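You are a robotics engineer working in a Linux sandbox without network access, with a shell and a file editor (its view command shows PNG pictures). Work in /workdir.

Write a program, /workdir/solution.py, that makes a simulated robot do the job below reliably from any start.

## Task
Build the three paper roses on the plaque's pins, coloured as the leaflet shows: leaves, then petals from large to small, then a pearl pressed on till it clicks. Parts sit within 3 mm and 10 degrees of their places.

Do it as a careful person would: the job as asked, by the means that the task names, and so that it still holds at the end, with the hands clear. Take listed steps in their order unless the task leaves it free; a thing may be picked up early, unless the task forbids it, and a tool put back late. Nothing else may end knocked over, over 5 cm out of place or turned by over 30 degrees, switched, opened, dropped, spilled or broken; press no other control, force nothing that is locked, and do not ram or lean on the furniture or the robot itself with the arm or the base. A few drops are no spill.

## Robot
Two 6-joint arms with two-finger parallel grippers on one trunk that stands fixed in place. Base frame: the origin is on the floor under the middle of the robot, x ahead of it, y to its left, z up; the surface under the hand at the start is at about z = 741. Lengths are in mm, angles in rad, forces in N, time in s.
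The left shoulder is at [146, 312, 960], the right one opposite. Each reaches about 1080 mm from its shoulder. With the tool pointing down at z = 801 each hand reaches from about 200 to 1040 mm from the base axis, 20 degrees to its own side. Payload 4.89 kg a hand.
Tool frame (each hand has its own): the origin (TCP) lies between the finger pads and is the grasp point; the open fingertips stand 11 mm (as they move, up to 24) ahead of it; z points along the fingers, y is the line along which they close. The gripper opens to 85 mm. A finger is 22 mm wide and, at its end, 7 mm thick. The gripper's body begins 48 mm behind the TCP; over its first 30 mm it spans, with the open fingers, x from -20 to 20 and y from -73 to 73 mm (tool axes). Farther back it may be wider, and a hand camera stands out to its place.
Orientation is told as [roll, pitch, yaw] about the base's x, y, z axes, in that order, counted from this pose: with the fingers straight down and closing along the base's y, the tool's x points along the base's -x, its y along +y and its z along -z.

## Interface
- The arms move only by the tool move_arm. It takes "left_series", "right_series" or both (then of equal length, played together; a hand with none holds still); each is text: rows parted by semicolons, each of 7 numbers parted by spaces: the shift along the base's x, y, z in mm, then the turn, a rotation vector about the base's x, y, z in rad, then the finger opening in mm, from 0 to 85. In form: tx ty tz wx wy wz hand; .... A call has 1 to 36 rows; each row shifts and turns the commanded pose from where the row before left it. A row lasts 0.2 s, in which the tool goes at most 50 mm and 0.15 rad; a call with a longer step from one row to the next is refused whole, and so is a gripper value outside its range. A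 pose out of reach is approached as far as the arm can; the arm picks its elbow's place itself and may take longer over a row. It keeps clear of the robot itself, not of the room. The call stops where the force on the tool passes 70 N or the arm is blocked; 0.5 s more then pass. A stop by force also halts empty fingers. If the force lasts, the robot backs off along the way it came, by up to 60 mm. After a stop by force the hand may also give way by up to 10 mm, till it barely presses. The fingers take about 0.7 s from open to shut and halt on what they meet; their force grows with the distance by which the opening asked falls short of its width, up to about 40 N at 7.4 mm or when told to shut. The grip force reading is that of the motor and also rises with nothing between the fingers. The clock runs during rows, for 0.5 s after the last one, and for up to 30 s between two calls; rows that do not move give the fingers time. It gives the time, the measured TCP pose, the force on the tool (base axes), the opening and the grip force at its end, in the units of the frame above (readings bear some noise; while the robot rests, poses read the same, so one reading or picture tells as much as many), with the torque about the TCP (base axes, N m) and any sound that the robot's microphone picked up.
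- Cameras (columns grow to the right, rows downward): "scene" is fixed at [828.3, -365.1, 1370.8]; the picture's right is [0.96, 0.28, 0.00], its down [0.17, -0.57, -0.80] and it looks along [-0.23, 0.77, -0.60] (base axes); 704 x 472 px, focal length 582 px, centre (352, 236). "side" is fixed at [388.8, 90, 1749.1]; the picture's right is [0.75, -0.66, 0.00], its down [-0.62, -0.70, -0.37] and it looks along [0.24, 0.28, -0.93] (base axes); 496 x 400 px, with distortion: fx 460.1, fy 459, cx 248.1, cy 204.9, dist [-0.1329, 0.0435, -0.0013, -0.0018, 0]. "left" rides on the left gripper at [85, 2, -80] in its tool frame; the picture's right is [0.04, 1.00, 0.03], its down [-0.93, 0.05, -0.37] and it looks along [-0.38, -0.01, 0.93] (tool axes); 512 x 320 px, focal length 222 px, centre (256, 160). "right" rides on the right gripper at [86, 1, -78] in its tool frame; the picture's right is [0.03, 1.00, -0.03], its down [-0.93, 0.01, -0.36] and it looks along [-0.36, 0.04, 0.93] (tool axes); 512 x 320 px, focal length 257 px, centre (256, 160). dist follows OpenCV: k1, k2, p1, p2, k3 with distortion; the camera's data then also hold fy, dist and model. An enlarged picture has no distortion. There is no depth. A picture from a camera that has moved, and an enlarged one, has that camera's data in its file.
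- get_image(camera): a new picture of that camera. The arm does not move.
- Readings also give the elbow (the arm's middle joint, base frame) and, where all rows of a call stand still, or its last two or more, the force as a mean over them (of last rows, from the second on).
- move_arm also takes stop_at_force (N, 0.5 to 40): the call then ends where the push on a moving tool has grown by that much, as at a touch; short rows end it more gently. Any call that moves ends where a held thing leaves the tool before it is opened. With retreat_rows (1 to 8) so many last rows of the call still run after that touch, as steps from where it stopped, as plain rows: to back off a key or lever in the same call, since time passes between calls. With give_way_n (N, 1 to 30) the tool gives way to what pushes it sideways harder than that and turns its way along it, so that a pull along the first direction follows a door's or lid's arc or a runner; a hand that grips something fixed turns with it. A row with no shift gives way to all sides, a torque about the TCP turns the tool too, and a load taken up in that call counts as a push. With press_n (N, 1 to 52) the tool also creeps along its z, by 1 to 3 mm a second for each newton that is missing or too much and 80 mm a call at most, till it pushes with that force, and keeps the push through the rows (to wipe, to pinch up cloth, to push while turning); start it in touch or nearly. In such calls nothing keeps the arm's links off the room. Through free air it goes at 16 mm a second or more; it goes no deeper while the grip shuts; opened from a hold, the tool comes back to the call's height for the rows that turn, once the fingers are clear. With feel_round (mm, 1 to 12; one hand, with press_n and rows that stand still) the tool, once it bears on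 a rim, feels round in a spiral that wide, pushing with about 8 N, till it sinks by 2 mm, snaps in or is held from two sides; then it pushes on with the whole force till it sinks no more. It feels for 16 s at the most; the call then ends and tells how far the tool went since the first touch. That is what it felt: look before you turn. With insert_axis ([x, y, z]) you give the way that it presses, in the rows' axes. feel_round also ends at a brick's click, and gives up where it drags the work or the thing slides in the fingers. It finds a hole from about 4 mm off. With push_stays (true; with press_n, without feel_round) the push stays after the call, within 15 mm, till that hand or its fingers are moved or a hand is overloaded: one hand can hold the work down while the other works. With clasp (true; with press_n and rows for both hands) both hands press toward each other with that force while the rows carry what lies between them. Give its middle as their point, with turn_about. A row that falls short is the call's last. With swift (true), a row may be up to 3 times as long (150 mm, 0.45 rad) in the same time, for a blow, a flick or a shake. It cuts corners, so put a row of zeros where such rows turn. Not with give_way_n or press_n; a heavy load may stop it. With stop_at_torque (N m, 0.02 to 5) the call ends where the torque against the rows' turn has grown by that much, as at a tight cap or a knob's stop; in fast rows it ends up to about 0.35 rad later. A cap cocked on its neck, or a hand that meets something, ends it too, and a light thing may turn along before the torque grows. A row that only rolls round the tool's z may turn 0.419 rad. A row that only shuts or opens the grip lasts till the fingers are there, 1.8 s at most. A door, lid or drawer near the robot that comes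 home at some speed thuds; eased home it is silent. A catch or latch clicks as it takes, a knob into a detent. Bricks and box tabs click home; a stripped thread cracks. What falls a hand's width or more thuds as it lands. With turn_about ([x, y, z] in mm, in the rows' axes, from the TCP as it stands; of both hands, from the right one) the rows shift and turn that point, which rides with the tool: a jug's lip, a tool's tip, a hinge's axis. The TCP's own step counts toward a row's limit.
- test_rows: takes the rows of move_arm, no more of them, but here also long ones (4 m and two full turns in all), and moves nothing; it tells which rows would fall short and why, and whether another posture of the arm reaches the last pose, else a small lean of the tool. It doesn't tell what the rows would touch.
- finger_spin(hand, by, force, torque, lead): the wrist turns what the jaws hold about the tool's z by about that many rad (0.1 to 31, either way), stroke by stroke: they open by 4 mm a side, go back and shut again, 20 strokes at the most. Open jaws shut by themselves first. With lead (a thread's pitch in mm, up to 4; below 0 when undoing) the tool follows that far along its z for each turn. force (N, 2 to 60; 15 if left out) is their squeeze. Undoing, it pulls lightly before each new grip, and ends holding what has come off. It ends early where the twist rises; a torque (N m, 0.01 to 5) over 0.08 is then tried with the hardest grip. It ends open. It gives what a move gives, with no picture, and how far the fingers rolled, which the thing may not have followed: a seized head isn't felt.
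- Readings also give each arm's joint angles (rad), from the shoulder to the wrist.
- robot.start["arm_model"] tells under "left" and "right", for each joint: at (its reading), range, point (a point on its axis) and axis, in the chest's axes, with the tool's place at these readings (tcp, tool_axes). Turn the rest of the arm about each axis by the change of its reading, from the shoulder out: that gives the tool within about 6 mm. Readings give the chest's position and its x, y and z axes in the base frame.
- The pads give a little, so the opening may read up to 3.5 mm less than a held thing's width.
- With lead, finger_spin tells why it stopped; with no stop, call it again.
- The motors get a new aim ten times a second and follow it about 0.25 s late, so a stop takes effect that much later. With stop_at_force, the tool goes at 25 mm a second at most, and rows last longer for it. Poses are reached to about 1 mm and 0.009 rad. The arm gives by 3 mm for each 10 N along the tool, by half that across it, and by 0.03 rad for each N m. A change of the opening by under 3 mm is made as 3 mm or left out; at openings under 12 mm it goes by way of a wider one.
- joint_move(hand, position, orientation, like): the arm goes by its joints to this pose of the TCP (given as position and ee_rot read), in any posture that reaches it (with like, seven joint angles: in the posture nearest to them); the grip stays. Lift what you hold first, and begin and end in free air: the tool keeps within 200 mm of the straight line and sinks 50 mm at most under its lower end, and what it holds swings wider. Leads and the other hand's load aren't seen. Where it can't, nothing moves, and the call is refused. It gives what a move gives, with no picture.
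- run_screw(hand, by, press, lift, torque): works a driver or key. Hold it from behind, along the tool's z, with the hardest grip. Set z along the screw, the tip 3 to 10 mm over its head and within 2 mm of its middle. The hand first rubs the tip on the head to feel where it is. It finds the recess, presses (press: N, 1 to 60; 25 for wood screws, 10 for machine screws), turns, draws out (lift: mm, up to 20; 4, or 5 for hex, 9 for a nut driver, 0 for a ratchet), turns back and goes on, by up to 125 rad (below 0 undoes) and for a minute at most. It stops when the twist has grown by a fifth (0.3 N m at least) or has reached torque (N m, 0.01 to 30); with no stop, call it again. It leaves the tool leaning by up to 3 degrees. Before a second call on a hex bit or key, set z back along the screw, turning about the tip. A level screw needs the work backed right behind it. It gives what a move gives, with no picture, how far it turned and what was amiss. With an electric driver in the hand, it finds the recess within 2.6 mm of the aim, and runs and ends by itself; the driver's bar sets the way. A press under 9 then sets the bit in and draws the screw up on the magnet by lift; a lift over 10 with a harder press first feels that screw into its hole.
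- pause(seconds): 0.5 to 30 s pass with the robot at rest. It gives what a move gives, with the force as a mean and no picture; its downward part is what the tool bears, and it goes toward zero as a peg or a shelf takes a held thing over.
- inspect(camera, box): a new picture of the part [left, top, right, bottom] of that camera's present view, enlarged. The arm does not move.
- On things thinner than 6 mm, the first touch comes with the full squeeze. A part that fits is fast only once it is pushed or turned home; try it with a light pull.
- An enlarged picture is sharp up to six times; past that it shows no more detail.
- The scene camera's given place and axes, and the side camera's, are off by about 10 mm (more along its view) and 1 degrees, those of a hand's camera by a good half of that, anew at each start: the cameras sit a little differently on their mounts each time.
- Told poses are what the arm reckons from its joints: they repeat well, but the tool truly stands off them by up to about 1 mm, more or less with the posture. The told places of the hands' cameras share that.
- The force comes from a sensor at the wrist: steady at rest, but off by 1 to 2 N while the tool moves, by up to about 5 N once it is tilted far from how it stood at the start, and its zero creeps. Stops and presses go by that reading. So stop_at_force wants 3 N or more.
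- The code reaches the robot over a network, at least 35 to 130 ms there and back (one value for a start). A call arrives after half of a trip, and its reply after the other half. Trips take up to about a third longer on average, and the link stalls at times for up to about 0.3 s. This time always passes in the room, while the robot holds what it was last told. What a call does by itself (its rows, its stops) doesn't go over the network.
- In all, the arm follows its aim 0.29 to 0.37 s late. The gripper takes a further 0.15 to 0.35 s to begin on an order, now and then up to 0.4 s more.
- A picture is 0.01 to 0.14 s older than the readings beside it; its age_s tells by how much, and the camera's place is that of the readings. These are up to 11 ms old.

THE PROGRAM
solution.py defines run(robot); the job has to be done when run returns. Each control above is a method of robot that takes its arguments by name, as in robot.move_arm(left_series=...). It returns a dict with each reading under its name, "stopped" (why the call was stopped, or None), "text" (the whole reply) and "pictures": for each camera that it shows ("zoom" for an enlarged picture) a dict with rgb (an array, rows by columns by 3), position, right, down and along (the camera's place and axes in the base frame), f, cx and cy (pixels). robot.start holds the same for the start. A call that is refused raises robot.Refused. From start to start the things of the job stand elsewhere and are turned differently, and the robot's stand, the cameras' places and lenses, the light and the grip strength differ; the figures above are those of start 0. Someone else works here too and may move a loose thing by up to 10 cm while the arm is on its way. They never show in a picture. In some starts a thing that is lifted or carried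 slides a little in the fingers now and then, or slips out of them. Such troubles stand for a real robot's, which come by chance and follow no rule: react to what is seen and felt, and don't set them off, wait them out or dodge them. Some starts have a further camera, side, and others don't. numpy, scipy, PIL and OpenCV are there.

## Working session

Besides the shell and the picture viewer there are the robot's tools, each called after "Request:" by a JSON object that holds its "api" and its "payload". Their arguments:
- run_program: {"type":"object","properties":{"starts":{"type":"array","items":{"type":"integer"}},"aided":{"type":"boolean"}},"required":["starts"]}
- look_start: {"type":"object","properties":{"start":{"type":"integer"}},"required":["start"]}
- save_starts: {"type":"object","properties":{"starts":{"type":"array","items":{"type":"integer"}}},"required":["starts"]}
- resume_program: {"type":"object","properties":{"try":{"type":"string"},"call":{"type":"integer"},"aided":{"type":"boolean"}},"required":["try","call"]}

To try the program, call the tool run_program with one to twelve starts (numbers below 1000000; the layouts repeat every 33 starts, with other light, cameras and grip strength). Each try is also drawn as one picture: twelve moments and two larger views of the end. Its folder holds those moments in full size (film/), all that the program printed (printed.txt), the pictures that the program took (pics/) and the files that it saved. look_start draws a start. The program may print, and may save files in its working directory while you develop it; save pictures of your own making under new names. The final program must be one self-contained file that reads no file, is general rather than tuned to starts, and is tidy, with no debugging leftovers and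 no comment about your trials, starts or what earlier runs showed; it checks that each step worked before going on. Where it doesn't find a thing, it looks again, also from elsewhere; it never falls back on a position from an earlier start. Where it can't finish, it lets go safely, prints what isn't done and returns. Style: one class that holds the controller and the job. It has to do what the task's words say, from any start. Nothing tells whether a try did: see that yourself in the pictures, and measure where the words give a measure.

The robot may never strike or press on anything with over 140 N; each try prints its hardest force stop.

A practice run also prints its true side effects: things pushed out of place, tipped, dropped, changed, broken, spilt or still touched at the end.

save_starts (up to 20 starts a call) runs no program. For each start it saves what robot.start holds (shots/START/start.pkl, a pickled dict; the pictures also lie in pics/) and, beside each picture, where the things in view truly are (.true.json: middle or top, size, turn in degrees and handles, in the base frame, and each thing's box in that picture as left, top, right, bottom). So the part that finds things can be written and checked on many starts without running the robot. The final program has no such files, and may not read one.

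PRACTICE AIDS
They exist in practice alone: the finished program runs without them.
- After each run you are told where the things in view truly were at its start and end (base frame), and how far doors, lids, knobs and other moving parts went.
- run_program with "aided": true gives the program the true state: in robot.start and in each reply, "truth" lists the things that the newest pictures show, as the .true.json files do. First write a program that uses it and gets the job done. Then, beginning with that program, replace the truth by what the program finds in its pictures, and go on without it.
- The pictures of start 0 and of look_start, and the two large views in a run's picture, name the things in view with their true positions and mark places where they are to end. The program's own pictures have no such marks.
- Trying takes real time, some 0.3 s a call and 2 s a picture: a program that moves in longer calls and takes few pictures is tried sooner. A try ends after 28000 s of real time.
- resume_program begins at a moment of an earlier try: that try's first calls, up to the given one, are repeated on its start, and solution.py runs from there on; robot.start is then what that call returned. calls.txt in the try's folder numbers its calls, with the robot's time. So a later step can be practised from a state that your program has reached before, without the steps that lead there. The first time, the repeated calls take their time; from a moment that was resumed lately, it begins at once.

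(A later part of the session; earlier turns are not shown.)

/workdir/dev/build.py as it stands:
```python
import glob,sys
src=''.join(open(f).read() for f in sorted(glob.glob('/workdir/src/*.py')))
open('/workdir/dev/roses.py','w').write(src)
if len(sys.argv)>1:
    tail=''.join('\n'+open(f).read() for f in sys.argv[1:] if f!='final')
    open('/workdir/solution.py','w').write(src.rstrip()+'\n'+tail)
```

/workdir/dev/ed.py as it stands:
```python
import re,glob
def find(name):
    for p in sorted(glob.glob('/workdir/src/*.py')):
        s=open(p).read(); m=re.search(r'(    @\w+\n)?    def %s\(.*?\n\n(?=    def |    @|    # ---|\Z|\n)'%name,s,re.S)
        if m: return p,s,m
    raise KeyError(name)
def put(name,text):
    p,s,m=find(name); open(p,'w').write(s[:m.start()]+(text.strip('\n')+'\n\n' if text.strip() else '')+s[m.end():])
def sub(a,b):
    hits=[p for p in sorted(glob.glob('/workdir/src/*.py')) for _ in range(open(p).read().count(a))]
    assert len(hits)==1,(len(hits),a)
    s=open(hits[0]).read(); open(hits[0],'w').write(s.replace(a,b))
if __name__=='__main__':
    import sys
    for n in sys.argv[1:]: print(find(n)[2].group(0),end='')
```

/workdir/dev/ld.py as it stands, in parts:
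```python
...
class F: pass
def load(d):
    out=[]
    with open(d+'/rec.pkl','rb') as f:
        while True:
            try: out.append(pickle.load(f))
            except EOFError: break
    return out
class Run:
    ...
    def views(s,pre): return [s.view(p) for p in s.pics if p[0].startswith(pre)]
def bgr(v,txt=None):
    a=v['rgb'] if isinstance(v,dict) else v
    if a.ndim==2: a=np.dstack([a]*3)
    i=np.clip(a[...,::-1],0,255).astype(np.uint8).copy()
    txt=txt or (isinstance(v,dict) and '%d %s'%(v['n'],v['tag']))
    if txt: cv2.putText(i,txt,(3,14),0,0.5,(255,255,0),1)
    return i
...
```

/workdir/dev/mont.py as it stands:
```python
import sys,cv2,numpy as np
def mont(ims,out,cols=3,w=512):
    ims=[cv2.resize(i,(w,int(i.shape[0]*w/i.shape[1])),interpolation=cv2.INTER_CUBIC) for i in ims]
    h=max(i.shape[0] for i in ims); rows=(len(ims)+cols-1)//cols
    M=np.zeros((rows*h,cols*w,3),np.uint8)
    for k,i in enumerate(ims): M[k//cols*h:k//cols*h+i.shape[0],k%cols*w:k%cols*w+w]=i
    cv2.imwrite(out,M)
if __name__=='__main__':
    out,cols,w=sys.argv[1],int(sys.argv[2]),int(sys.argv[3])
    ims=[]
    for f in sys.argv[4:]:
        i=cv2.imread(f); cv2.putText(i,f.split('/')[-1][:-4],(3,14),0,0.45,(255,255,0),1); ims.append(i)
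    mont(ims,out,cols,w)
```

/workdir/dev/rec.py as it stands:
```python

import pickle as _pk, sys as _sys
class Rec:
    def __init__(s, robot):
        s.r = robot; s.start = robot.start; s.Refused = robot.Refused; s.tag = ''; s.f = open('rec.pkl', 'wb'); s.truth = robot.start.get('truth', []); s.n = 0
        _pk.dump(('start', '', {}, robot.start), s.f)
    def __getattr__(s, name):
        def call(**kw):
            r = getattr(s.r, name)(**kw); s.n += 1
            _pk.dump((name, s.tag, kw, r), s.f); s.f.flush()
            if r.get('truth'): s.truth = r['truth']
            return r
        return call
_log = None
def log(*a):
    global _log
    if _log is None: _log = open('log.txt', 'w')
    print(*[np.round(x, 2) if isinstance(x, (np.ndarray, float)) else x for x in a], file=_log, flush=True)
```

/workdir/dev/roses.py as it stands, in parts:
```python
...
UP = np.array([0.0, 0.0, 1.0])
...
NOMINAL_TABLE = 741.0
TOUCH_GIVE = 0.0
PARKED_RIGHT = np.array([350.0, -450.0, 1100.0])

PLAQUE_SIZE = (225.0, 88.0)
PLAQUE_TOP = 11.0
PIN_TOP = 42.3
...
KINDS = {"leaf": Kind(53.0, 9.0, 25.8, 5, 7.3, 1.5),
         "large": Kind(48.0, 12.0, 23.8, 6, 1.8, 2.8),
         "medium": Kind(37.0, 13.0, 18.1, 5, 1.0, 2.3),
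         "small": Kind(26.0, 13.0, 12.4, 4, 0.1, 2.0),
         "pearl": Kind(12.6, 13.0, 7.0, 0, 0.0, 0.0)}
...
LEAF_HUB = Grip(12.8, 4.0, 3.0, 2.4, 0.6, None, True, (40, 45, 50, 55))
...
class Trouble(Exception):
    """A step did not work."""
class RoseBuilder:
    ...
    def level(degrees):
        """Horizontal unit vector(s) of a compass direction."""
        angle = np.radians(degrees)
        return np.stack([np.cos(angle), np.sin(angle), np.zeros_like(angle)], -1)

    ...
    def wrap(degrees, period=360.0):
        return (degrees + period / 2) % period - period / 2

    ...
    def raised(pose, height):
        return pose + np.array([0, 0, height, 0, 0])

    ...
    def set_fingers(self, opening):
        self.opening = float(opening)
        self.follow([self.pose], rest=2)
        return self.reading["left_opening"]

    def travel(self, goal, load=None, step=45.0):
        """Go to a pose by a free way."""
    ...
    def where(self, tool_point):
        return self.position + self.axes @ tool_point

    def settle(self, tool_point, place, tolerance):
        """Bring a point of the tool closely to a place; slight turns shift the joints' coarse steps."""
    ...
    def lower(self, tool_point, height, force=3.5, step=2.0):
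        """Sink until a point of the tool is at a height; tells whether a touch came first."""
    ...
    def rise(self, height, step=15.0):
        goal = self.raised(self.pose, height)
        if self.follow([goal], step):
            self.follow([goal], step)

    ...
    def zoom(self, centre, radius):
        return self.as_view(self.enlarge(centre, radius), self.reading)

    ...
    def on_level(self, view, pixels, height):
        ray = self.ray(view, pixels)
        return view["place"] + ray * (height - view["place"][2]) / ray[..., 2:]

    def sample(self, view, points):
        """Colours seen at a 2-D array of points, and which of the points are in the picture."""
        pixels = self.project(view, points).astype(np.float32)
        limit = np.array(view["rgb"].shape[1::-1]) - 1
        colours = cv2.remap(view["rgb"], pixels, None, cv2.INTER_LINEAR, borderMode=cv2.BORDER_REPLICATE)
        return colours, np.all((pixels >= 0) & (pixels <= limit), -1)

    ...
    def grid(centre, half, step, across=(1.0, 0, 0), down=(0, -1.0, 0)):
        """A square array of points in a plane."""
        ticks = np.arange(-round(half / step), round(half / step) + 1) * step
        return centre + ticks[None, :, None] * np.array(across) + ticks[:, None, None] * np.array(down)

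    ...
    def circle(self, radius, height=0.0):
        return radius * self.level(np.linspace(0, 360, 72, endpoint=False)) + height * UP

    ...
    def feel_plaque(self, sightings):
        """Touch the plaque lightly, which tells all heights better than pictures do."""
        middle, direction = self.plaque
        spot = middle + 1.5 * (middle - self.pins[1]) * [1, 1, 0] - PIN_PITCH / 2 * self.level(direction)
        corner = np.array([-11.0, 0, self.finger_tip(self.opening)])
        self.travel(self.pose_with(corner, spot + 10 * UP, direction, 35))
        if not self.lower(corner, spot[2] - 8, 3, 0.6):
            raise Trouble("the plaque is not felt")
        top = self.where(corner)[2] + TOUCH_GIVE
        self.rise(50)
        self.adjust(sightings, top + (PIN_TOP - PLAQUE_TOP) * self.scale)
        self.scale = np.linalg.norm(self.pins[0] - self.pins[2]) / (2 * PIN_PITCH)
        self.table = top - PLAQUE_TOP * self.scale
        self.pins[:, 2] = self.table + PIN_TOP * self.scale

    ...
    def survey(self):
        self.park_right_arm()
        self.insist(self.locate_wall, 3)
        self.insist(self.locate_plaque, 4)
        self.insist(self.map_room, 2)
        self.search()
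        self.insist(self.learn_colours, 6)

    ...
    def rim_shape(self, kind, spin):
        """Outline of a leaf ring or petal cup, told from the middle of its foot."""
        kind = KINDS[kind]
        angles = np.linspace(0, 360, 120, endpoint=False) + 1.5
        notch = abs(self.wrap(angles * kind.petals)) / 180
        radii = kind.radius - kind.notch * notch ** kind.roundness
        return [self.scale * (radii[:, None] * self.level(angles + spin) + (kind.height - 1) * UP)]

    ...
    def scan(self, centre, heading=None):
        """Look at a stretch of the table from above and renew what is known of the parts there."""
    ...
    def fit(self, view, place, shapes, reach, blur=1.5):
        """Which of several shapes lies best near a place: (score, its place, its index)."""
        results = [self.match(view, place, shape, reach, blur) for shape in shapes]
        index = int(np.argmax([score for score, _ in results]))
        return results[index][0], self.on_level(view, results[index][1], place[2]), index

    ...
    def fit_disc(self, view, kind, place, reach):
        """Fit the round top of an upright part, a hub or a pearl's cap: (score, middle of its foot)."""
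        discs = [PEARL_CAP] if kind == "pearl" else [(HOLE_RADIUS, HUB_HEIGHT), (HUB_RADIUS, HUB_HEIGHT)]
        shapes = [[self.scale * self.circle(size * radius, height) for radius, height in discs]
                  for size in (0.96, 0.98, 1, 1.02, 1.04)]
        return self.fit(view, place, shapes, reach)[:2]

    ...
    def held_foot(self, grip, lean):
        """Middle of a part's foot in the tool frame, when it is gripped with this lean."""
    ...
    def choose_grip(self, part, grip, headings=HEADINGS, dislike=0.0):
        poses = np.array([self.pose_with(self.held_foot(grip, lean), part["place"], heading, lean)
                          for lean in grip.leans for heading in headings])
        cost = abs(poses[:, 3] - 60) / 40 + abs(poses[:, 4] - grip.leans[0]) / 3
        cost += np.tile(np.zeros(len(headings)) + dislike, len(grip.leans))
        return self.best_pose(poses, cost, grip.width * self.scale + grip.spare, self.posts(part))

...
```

```bash
cd /workdir && python3 - <<'E'
import sys; sys.path.insert(0,'dev')
from ed import *
sub('TOUCH_GIVE = 0.0\n',''); sub(' + TOUCH_GIVE','')
sub('PLAQUE_TOP = 11.0','PLAQUE_TOP = 11.6'); 
E
cat > dev/x_leaf.py <<'E'
def run(robot):
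    b = RoseBuilder(Rec(robot)); b.survey(); rnd = np.random.default_rng(int(b.table * 100))
    leaves = [p for p in b.parts if p['kind'] == 'leaf']
    for k in range(66):
        part = leaves[k // 22 % len(leaves)]
        lean = rnd.choice([30, 40, 50]); ahead = rnd.uniform(-2.5, 2); sq = rnd.choice([2, 3.5]); press = rnd.choice([-0.5, 0, 1.0])
        grip = LEAF_HUB._replace(leans=(lean,), ahead=ahead); w = grip.width * b.scale
        try:
            pose = b.choose_grip(part, grip, rnd.uniform(0, 140, 3), rnd.uniform(0, 30, 3)); foot = b.held_foot(grip, pose[4]); b.opening = w + 4
            b.travel(b.raised(pose, 22)); sc, part['place'] = b.fit_disc(b.zoom(part['place'], 22), 'leaf', part['place'], 14)
            if sc < 0.3: raise Trouble('gone')
        except Trouble as e:
            if 'gone' in str(e): b.scan(part['place']); leaves = sorted([p for p in b.parts if p['kind'] == 'leaf'], key=lambda p: p['place'][0])
            continue
        place = part['place']; t = min(b.robot.truth, key=lambda t: np.linalg.norm(t['centre'] - place))
        b.settle(foot, place + 12 * UP, 1.0); b.settle(foot, place + 2.5 * UP, 0.8); b.lower(foot, place[2] - 4, 3, 0.5); z0 = b.where(foot)[2] - place[2] + grip.clear
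        if press: b.rise(-press)
        d = place - b.where(foot); a = b.level(pose[3]); fz = b.reading['left_wrist_force'][2]; b.heard = ''
        b.set_fingers(w - sq); o, f = b.reading['left_opening'], b.reading['left_gripper_force']; z1 = b.where(foot)[2] - place[2] + grip.clear
        b.rise(10, 4); b.zoom(place, 20); u = min(b.robot.truth, key=lambda t: np.linalg.norm(t['centre'] - place))
        log('LEAF', lean, sq, press, (t['yaw'] - pose[3]) % 360, ahead + d @ a, float(np.cross(a, d)[2]), z0, grip.clear - d[2], z1, fz, o, f, u['centre'][2] - t['centre'][2], u['tilt'], (np.array(u['centre']) - t['centre']) @ a, b.wrap(u['yaw'] - t['yaw']), int('crack' in b.heard))
        b.rise(-9, 4); b.set_fingers(w + 4); b.rise(20); part['place'] = np.r_[u['centre'][:2], b.table]
E
python3 dev/build.py dev/rec.py dev/trace.py dev/x_leaf.py; rm -f runs/02[345]_start*/rec.pkl.bak
```

```text
(no output)
```

Request:
{"api": "run_program", "payload": {"starts": [1,5,6], "aided": true}}

```text
start 1: the program ran to its end; ended at 993 s after 761 calls; force stops 0; side effects: none; picture: runs/026_start1/film.png
truly, at the start (base frame, mm): leaf ring middle [877.0, -17.0, 746.0], turned -114.0 degrees; leaf ring middle [646.0, 48.0, 746.0], turned 96.0 degrees; leaf ring middle [678.0, 459.0, 746.0], turned 152.0 degrees; large petal cup middle [808.0, 275.0, 748.0], turned 62.0 degrees; large petal cup middle [540.0, 288.0, 748.0], turned -36.0 degrees; large petal cup middle [751.0, -16.0, 748.0], turned 111.0 degrees; medium petal cup middle [547.0, -14.0, 748.0], turned -56.0 degrees; medium petal cup middle [599.0, 236.0, 748.0], turned 41.0 degrees; medium petal cup middle [552.0, 150.0, 748.0], turned 81.0 degrees; small petal cup middle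 [867.0, 154.0, 748.0], turned 166.0 degrees; small petal cup middle [854.0, 368.0, 748.0], turned 115.0 degrees; small petal cup middle [485.0, 194.0, 748.0], turned -147.0 degrees; pearl stud middle [813.0, 157.0, 748.0], turned 28.0 degrees; pearl stud middle [897.0, 254.0, 748.0], turned 48.0 degrees; pearl stud middle [845.0, 77.0, 748.0], turned 105.0 degrees; street lamp middle [563.0, -161.0, 791.0], turned -124.0 degrees
truly, at the end (base frame, mm): leaf ring middle [904.0, -8.0, 746.0], turned -107.0 degrees; leaf ring middle [645.0, 52.0, 746.0], turned 68.0 degrees; leaf ring middle [672.0, 479.0, 746.0], turned 166.0 degrees; large petal cup middle [808.0, 275.0, 748.0], turned 62.0 degrees; large petal cup middle [540.0, 288.0, 748.0], turned -36.0 degrees; large petal cup middle [751.0, -16.0, 748.0], turned 111.0 degrees; medium petal cup middle [547.0, -14.0, 748.0], turned -56.0 degrees; medium petal cup middle [599.0, 236.0, 748.0], turned 41.0 degrees; medium petal cup middle [552.0, 150.0, 748.0], turned 81.0 degrees; small petal cup middle [867.0, 154.0, 748.0], turned 166.0 degrees; small petal cup middle [854.0, 368.0, 748.0], turned 115.0 degrees; small petal cup middle [485.0, 194.0, 748.0], turned -147.0 degrees; pearl stud middle [813.0, 157.0, 748.0], turned 28.0 degrees; pearl stud middle [897.0, 254.0, 748.0], turned 48.0 degrees; pearl stud middle [845.0, 77.0, 748.0], turned 105.0 degrees; shop sign middle [609.0, -93.0, 764.0], turned -124.0 degrees

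start 5: the program ran to its end; ended at 816 s after 688 calls; force stops 0; side effects: none; picture: runs/026_start5/film.png
truly, at the start (base frame, mm): leaf ring middle [595.0, 186.0, 741.0], turned 101.0 degrees; leaf ring middle [899.0, 326.0, 741.0], turned -48.0 degrees; leaf ring middle [909.0, -74.0, 741.0], turned -138.0 degrees; large petal cup middle [616.0, 287.0, 742.0], turned 160.0 degrees; large petal cup middle [758.0, -72.0, 742.0], turned 109.0 degrees; large petal cup middle [802.0, 351.0, 742.0], turned 112.0 degrees; medium petal cup middle [723.0, 376.0, 743.0], turned 125.0 degrees; medium petal cup middle [578.0, 47.0, 743.0], turned -40.0 degrees; medium petal cup middle [671.0, 344.0, 743.0], turned 77.0 degrees; small petal cup middle [852.0, -84.0, 743.0], turned -180.0 degrees; small petal cup middle [869.0, 235.0, 743.0], turned 33.0 degrees; small petal cup middle [822.0, 116.0, 743.0], turned -80.0 degrees; pearl stud middle [823.0, -36.0, 743.0], turned -60.0 degrees; pearl stud middle [690.0, -6.0, 743.0], turned 132.0 degrees; pearl stud middle [652.0, 118.0, 743.0], turned 74.0 degrees; short shop wall middle [736.0, -201.0, 779.0], turned -130.0 degrees
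truly, at the end (base frame, mm): leaf ring middle [587.0, 189.0, 741.0], turned 32.0 degrees; leaf ring middle [903.0, 357.0, 741.0], turned -60.0 degrees; leaf ring middle [911.0, -74.0, 741.0], turned -148.0 degrees; large petal cup middle [616.0, 287.0, 742.0], turned 160.0 degrees; large petal cup middle [758.0, -72.0, 742.0], turned 109.0 degrees; large petal cup middle [802.0, 351.0, 742.0], turned 112.0 degrees; medium petal cup middle [723.0, 376.0, 743.0], turned 125.0 degrees; medium petal cup middle [578.0, 47.0, 743.0], turned -40.0 degrees; medium petal cup middle [671.0, 344.0, 743.0], turned 77.0 degrees; small petal cup middle [852.0, -84.0, 743.0], turned -180.0 degrees; small petal cup middle [869.0, 235.0, 743.0], turned 33.0 degrees; small petal cup middle [822.0, 116.0, 743.0], turned -80.0 degrees; pearl stud middle [823.0, -36.0, 743.0], turned -60.0 degrees; pearl stud middle [690.0, -6.0, 743.0], turned 132.0 degrees; pearl stud middle [652.0, 118.0, 743.0], turned 74.0 degrees; door plaque middle [733.0, 155.0, 757.0], turned -101.0 degrees

start 6: the program ran to its end; ended at 965 s after 745 calls; force stops 0; side effects: none; picture: runs/026_start6/film.png
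truly, at the start (base frame, mm): leaf ring middle [783.0, 446.0, 754.0], turned 4.0 degrees; leaf ring middle [881.0, 523.0, 754.0], turned 140.0 degrees; leaf ring middle [586.0, 519.0, 754.0], turned 43.0 degrees; large petal cup middle [809.0, 270.0, 756.0], turned 87.0 degrees; large petal cup middle [824.0, 205.0, 756.0], turned 117.0 degrees; large petal cup middle [844.0, 9.0, 756.0], turned 145.0 degrees; medium petal cup middle [968.0, 413.0, 756.0], turned 33.0 degrees; medium petal cup middle [484.0, 74.0, 756.0], turned 147.0 degrees; medium petal cup middle [555.0, 196.0, 756.0], turned -37.0 degrees; small petal cup middle [714.0, 34.0, 756.0], turned -20.0 degrees; small petal cup middle [890.0, 361.0, 756.0], turned -38.0 degrees; small petal cup middle [786.0, 76.0, 756.0], turned -113.0 degrees; pearl stud middle [858.0, 164.0, 756.0], turned -60.0 degrees; pearl stud middle [778.0, 529.0, 756.0], turned -21.0 degrees; pearl stud middle [926.0, 309.0, 756.0], turned 18.0 degrees; street lamp middle [624.0, -105.0, 799.0], turned -140.0 degrees
truly, at the end (base frame, mm): leaf ring middle [789.0, 462.0, 754.0], turned -24.0 degrees; leaf ring middle [881.0, 531.0, 754.0], turned 129.0 degrees; leaf ring middle [588.0, 525.0, 754.0], turned 25.0 degrees; large petal cup middle [809.0, 270.0, 756.0], turned 87.0 degrees; large petal cup middle [824.0, 205.0, 756.0], turned 117.0 degrees; large petal cup middle [844.0, 9.0, 756.0], turned 145.0 degrees; medium petal cup middle [968.0, 413.0, 756.0], turned 33.0 degrees; medium petal cup middle [484.0, 74.0, 756.0], turned 147.0 degrees; medium petal cup middle [555.0, 196.0, 756.0], turned -37.0 degrees; small petal cup middle [714.0, 34.0, 756.0], turned -20.0 degrees; small petal cup middle [890.0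, 361.0, 756.0], turned -38.0 degrees; small petal cup middle [786.0, 76.0, 756.0], turned -113.0 degrees; pearl stud middle [858.0, 164.0, 756.0], turned -60.0 degrees; pearl stud middle [778.0, 529.0, 756.0], turned -21.0 degrees; pearl stud middle [926.0, 309.0, 756.0], turned 18.0 degrees; door plaque middle [701.0, 275.0, 771.0], turned -94.0 degrees
```

```bash
cd /workdir; grep -h survey runs/026*/log.txt; cat > /tmp/t6.py <<'E'
import glob,numpy as np,cv2,sys
D=np.array([[int(f.split('start')[1].split('/')[0])]+list(map(float,l.split()[1:])) for f in glob.glob('/workdir/runs/%s*/log.txt'%sys.argv[1]) for l in open(f) if l.startswith('LEAF')])
s,lean,sq,press,rel,ahead,side,z0,zc,z1,fz,o,f,dz,tilt,mv,dyaw,crack=D.T
ok=(dz>6)&(tilt<6); print(len(D),ok.mean(),'cracks',crack.sum(),'tilted',((dz>3)&(tilt>=6)).sum())
def by(n,x,e=None):
    x=x if e is None else np.array(e)[np.digitize(x,e)-1]
    print(n,' '.join('%g:%d/%d'%(v,ok[x==v].sum(),(x==v).sum()) for v in np.unique(x)))
by('s',s);by('lean',lean);by('sq',sq);by('press',press);by('ahead',ahead,np.arange(-4,4,.5));by('side',side,np.arange(-2,2,.5));by('zc',zc,np.arange(1,6,.4))
for p in (30,36,45,60,72,90): print(p,round(abs(((ok-ok.mean())*np.exp(2j*np.pi*rel/p)).mean()),3),end='; ')
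img=np.full((400,1200,3),255,np.uint8)
for i in range(len(D)): cv2.circle(img,(int((lean[i]-30)/10*400+20+rel[i]%36*10),int(200-ahead[i]*50)),5,(0,160,0) if ok[i] else (255,0,0) if dz[i]>3 else (0,0,255),-1 if sq[i]>3 else 2)
for x in range(3): cv2.line(img,(x*400+20,0),(x*400+20,400),0)
cv2.line(img,(0,200),(1200,200),0); cv2.imwrite('/tmp/m.png',img)
E
python3 /tmp/t6.py 026
```

```text
79 survey -> None (np.float64(741.6), np.float64(1.002), ['pink', 'yellow', 'purple'])
79 survey -> None (np.float64(736.5), np.float64(0.993), ['pink', 'yellow', 'purple'])
79 survey -> None (np.float64(749.6), np.float64(1.028), ['pink', 'yellow', 'purple'])
165 0.7636363636363637 cracks 0.0 tilted 0
s 1:46/58 5:37/51 6:43/56
lean 30:40/54 40:47/61 50:39/50
sq 2:77/91 3.5:49/74
press -0.5:43/55 0:36/48 1:47/62
ahead -3.5:0/1 -3:2/3 -2.5:5/8 -2:15/16 -1.5:15/15 -1:22/22 -0.5:17/19 0:15/20 0.5:21/31 1:7/14 1.5:6/12 2:1/4
side -1:8/10 -0.5:48/62 0:48/69 0.5:21/23 1:1/1
zc 2.6:11/16 3:90/117 3.4:25/32
30 0.041; 36 0.063; 45 0.163; 60 0.003; 72 0.04; 90 0.021; 
```

View /tmp/m.png

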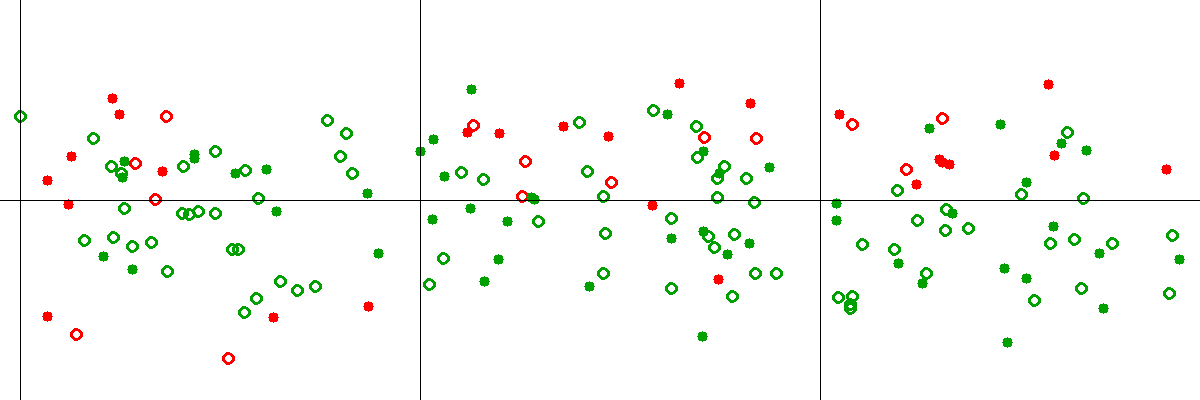

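```bash
cd /workdir && cat > /tmp/t7.py <<'E'
import sys; sys.path.insert(0,'/workdir/dev')
from ld import *
S=[]
for d in ['020_start0']+['022_start%d'%s for s in range(1,6)]:
    R=Run('/workdir/runs/'+d); b=R.b; b.__dict__.update(pickle.load(open(R.d+'/state.pkl','rb')))
    for v in R.views('examine'):
        c=b.on_level(v,[256,160],b.table+6); t=min(v['truth'],key=lambda t:np.linalg.norm(t['centre']-c)); k=t['name'].split()[0]
        if k not in KINDS or k=='pearl' or np.linalg.norm(t['centre']-c)>12: continue
        sc,pl=b.fit_disc(v,k,np.r_[t['centre'][:2],b.table],4); v['edges']={}; v['rgb']=v['rgb'].astype(np.uint8)
        S.append((d,k,v,pl,t['yaw'],b.scale))
pickle.dump(S,open('/tmp/rings.pkl','wb'))
ims=[]
for k in ('large','medium','small'):
    for d,kk,v,pl,yaw,sc in [s for s in S if s[1]==k][::3][:5]:
        r=KINDS[k].radius*1.12*sc
        ims.append(bgr(b.sample(v,b.grid(pl+(KINDS[k].height-1)*sc*UP,r,r/135,b.level(yaw),b.level(yaw-90)))[0]))
mont(ims,'/tmp/m.png',5,270)
E
python3 /tmp/t7.py
```

```text
(no output)
```

View /tmp/m.png

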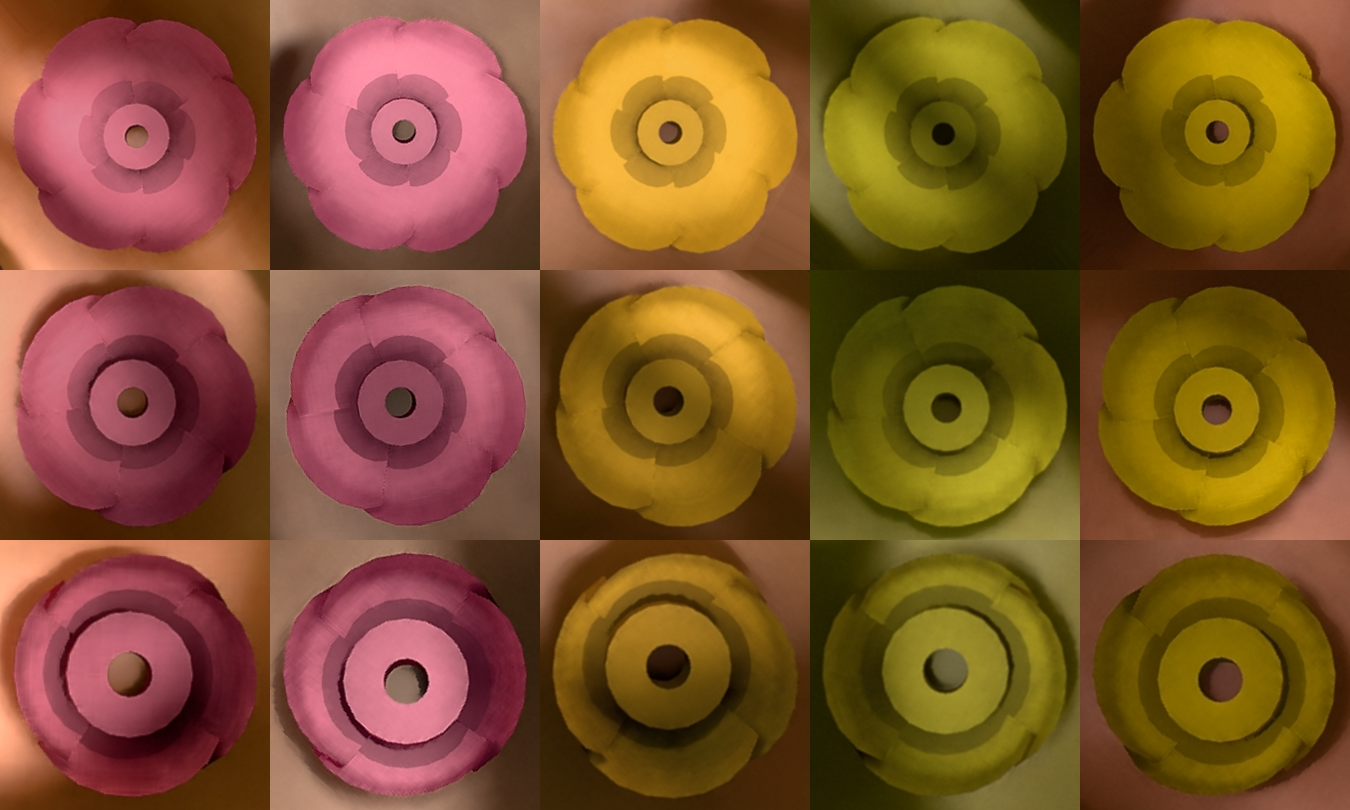

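```bash
cd /workdir && python3 dev/build.py && cat > /tmp/t8.py <<'E'
import sys; sys.path.insert(0,'/workdir/dev')
from ld import *
import roses, itertools
S=pickle.load(open('/tmp/rings.pkl','rb')); r=F(); r.start=pickle.load(open('/workdir/shots/0/start.pkl','rb')); b=RoseBuilder(r)
for s in S: s[2]['rgb']=s[2]['rgb'].astype(np.float32)
for k in ('large','medium','small'):
    K=KINDS[k]; Q=[s for s in S if s[1]==k]; res=[]
    for dr,n,ro in itertools.product((-.2,0,.2),{'large':(1.6,2,2.4),'medium':(.8,1.2,1.6),'small':(.3,.6,.9)}[k],(2,2.8,3.6)):
        KINDS[k]=K._replace(radius=K.radius+dr,notch=n,roundness=ro); sc=[]
        for d,_,v,pl,yaw,scale in Q[::2]:
            b.scale=scale; sc.append(b.fit(v,pl,[b.rim_shape(k,yaw)],1.5,3.0)[0])
        res.append((round(np.mean(sc),3),KINDS[k]))
    res.sort(reverse=True); print(res[:2]); KINDS[k]=res[0][1]; out=[]
    for d,_,v,pl,yaw,scale in Q:
        b.scale=scale; sp=np.arange(0,360/K.petals,2); sc,_,i=b.fit(v,pl,[b.rim_shape(k,x) for x in sp],1.5,3.0); out.append('%d(%.2f)'%(b.wrap(sp[i]-yaw,360/K.petals),sc))
    print(*out)
E
python3 /tmp/t8.py
```

```text
[(np.float32(0.828), Kind(width=48.0, height=12.0, radius=24.0, petals=6, notch=2, roundness=2.8)), (np.float32(0.826), Kind(width=48.0, height=12.0, radius=24.0, petals=6, notch=2.4, roundness=3.6))]
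-3(0.77) -2(0.78) -3(0.84) -2(0.90) -2(0.94) -3(0.80) -3(0.91) -3(0.76) -2(0.95) -2(0.85) -2(0.89) -2(0.62) -2(0.93) -2(0.86) -2(0.81) -3(0.92)
[(np.float32(0.758), Kind(width=37.0, height=13.0, radius=18.3, petals=5, notch=1.2, roundness=2)), (np.float32(0.748), Kind(width=37.0, height=13.0, radius=18.3, petals=5, notch=1.2, roundness=2.8))]
-4(0.73) -5(1.00) -5(0.80) -6(0.82) -5(0.86) -6(0.81) -4(0.88) -4(0.81) -6(0.91) -6(0.85) -4(0.89) -5(0.75) -6(0.85) -5(0.86) -5(0.78) -6(0.93)
[(np.float32(0.703), Kind(width=26.0, height=13.0, radius=12.4, petals=4, notch=0.3, roundness=3.6)), (np.float32(0.701), Kind(width=26.0, height=13.0, radius=12.4, petals=4, notch=0.3, roundness=2.8))]
-13(0.59) -14(0.62) -13(0.88) -12(0.63) -13(0.79) -12(0.71) -12(0.69) -11(0.77) -12(0.68) -12(0.57) -13(1.00) -12(0.85) -13(0.76) -13(1.00) -12(0.68) -15(0.67)
```

```bash
cd /workdir && grep -B8 -A8 "add_layer TROUBLE no room" runs/022_start2/log.txt | grep -v "fit ex" | cut -c1-150; grep -h "!!" runs/022*/log.txt | grep -v snap | cut -c1-140;  grep -h "snap" runs/022*/log.txt | awk '{printf "%s ", $7}'; echo; grep -h "fit sight_held" runs/022*/log.txt | sed 's/.*-> (\(\S*\) .* d\(.*\)/\1\2/' | tr '\n' ' '; echo; grep -h "seat_error" runs/022*/log.txt | python3 -c "
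import sys
for l in sys.stdin:
    w=l.split(); s=list(map(int,l.split('|')[1].split())); i=s.index(max(s)); print(w[3][:2],w[6][:-1],max(s),max(x for j,x in enumerate(s) if abs(j-i)>3),end='; ')"; echo; grep -h "fit sight_pin" runs/022*/log.txt | sed 's/.*-> (\(\S*\) .* d\(.*\)/\1/' | sort | head -12 | tr '\n' ' '
```

```text
365 set_fingers 24.82 -> 25.70 25.7 0.1N
366 settle [900.7 393.7 769.0] 0.80 -> None err [0.3 0.2 0.2]
367 lower 751.49 -> False err 0.33
369 settle [900.7 393.7 751.5] 0.35 -> None err [-0.2 -0.1 -0.6]
370 lower 744.99 3 0.50 -> True err 4.23
372 set_fingers 8.22 -> 12.40 12.4 16.9N
374 pick {pearl white [900.7 393.7 749.0] 152.00} G13/12 [890.4 397.5 773.9 342.0 44.0] -> [-9.6 -0.0 25.7] 12.4 17.4N
374 put_down TROUBLE no room for the hand
374 add_layer TROUBLE no room for the hand
375 set_fingers 20.40 -> 20.50 20.5 0.1N
378 scan [903.5 392.4 813.8] -> None 3
===== 378 0 pearl
380 examine {pearl white [869.5 420.4 749.0] 266.00} -> None TRUE pearl [-0.5 -0.4 0.0] yaw 174.0 tilt 87
380 choose_grip {pearl white [869.5 420.4 749.0] 266.00} G13/12 arr arr -> [868.5 406.4 772.4 86.0 52.0] 
261    !!  ['heard: crack'] [-1.9, -2.6, 0.5] 35.6
23.1] 19.0] 27.3] 13.9] 22.1] 21.8] 15.7] 22.3] 14.0] 14.7] 23.4] 20.1] 15.1] 
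0.52[-0.6 0.5] 0.51[0.2 0.8] 0.68[-0.7 0.3] 0.91[-0.0 0.3] 0.88[0.0 0.4] 0.76[-0.0 -0.0] 0.90[0.3 0.2] 0.82[-0.1 -0.3] 0.51[-0.2 -0.3] 0.53[-0.2 0.4] 0.55[-0.0 0.2] 0.45[0.6 0.2] 0.47[0.1 0.2] 0.85[-0.3 0.4] 0.83[-0.5 -0.0] 0.83[0.6 0.3] 0.89[0.1 0.3] 0.85[0.3 0.2] 0.81[-0.0 0.3] 0.87[0.2 0.3] 0.78[0.3 -0.2] 0.82[0.3 -0.5] 0.64[-0.1 -0.2] 0.68[-0.1 -0.7] 0.69[0.2 0.1] 0.50[-0.1 0.6] 0.40[0.1 0.2] 0.43[0.3 0.2] 0.79[0.1 0.1] 0.73[0.1 0.4] 0.66[0.2 0.2] 0.48[-0.0 0.8] 0.71[0.8 0.7] 0.59[0.8 0.3] 0.79[0.0 0.0] 0.78[0.3 0.8] 0.71[0.2 0.0] 0.70[0.1 -0.1] 0.61[0.1 -0.0] 0.58[-0.1 0.1] 0.58[0.3 0.8] 0.49[0.6 0.8] 0.60[-0.2 0.5] 0.88[0.3 1.1] 0.87[0.1 0.3] 0.90[0.2 -0.0] 0.84[0.8 0.6] 0.89[-0.9 -1.2] 0.83[0.2 0.4] 0.83[0.0 0.6] 0.74[0.1 0.0] 0.79[0.2 0.2] 0.54[-0.2 0.1] 0.51[-0.2 0.2] 0.54[0.2 0.1] 0.61[-0.5 0.5] 0.46[-0.4 0.5] 0.96[-0.4 0.5] 0.92[0.2 0.3] 0.83[-0.4 0.5] 0.82[-0.6 0.0] 0.91[-0.1 0.3] 0.89[-0.2 0.2] 0.57[-0.4 0.4] 0.53[-0.6 -0.0] 
le 1.5 64 18; le 1.5 66 19; la 0.0 62 19; la 0.0 70 16; me 1.5 73 15; me 1.5 71 17; sm 0.0 82 20; sm 0.0 83 23; pe 1.5 76 20; pe 1.5 70 24; le 0.0 58 18; le 1.5 57 16; le 1.5 59 19; la 0.0 61 14; la 1.5 58 15; la 1.5 66 15; me 1.5 70 15; me 1.5 67 17; me 0.0 64 16; sm 1.5 75 19; sm 0.0 71 20; sm 1.5 75 16; pe 3.0 79 25; pe 1.5 80 23; pe 1.5 80 22; le 1.5 61 17; le 1.5 64 15; le 1.5 47 17; la 1.5 58 14; la 0.0 63 15; la 0.0 59 14; me 1.5 58 13; me 0.0 63 17; me -1.5 53 15; sm 0.0 73 17; sm 0.0 74 21; sm 1.5 72 17; pe 1.5 78 23; pe 3.0 77 23; pe 0.0 77 22; le -1.5 62 18; le 0.0 62 17; le 0.0 55 16; la -1.5 66 16; la 0.0 65 14; la -1.5 65 12; me 0.0 68 15; me 0.0 65 16; me 0.0 69 14; sm 0.0 78 14; sm 0.0 72 13; sm 1.5 77 19; pe 1.5 86 24; pe 1.5 80 22; pe 1.5 83 21; le 1.5 70 21; le 0.0 64 16; la 1.5 66 15; la 0.0 73 16; me 1.5 74 15; me 0.0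 76 17; sm 0.0 79 20; sm 0.0 82 21; pe 1.5 72 23; pe 3.0 66 23; 
0.29 0.29 0.30 0.31 0.32 0.32 0.32 0.32 0.32 0.33 0.34 0.34 
```

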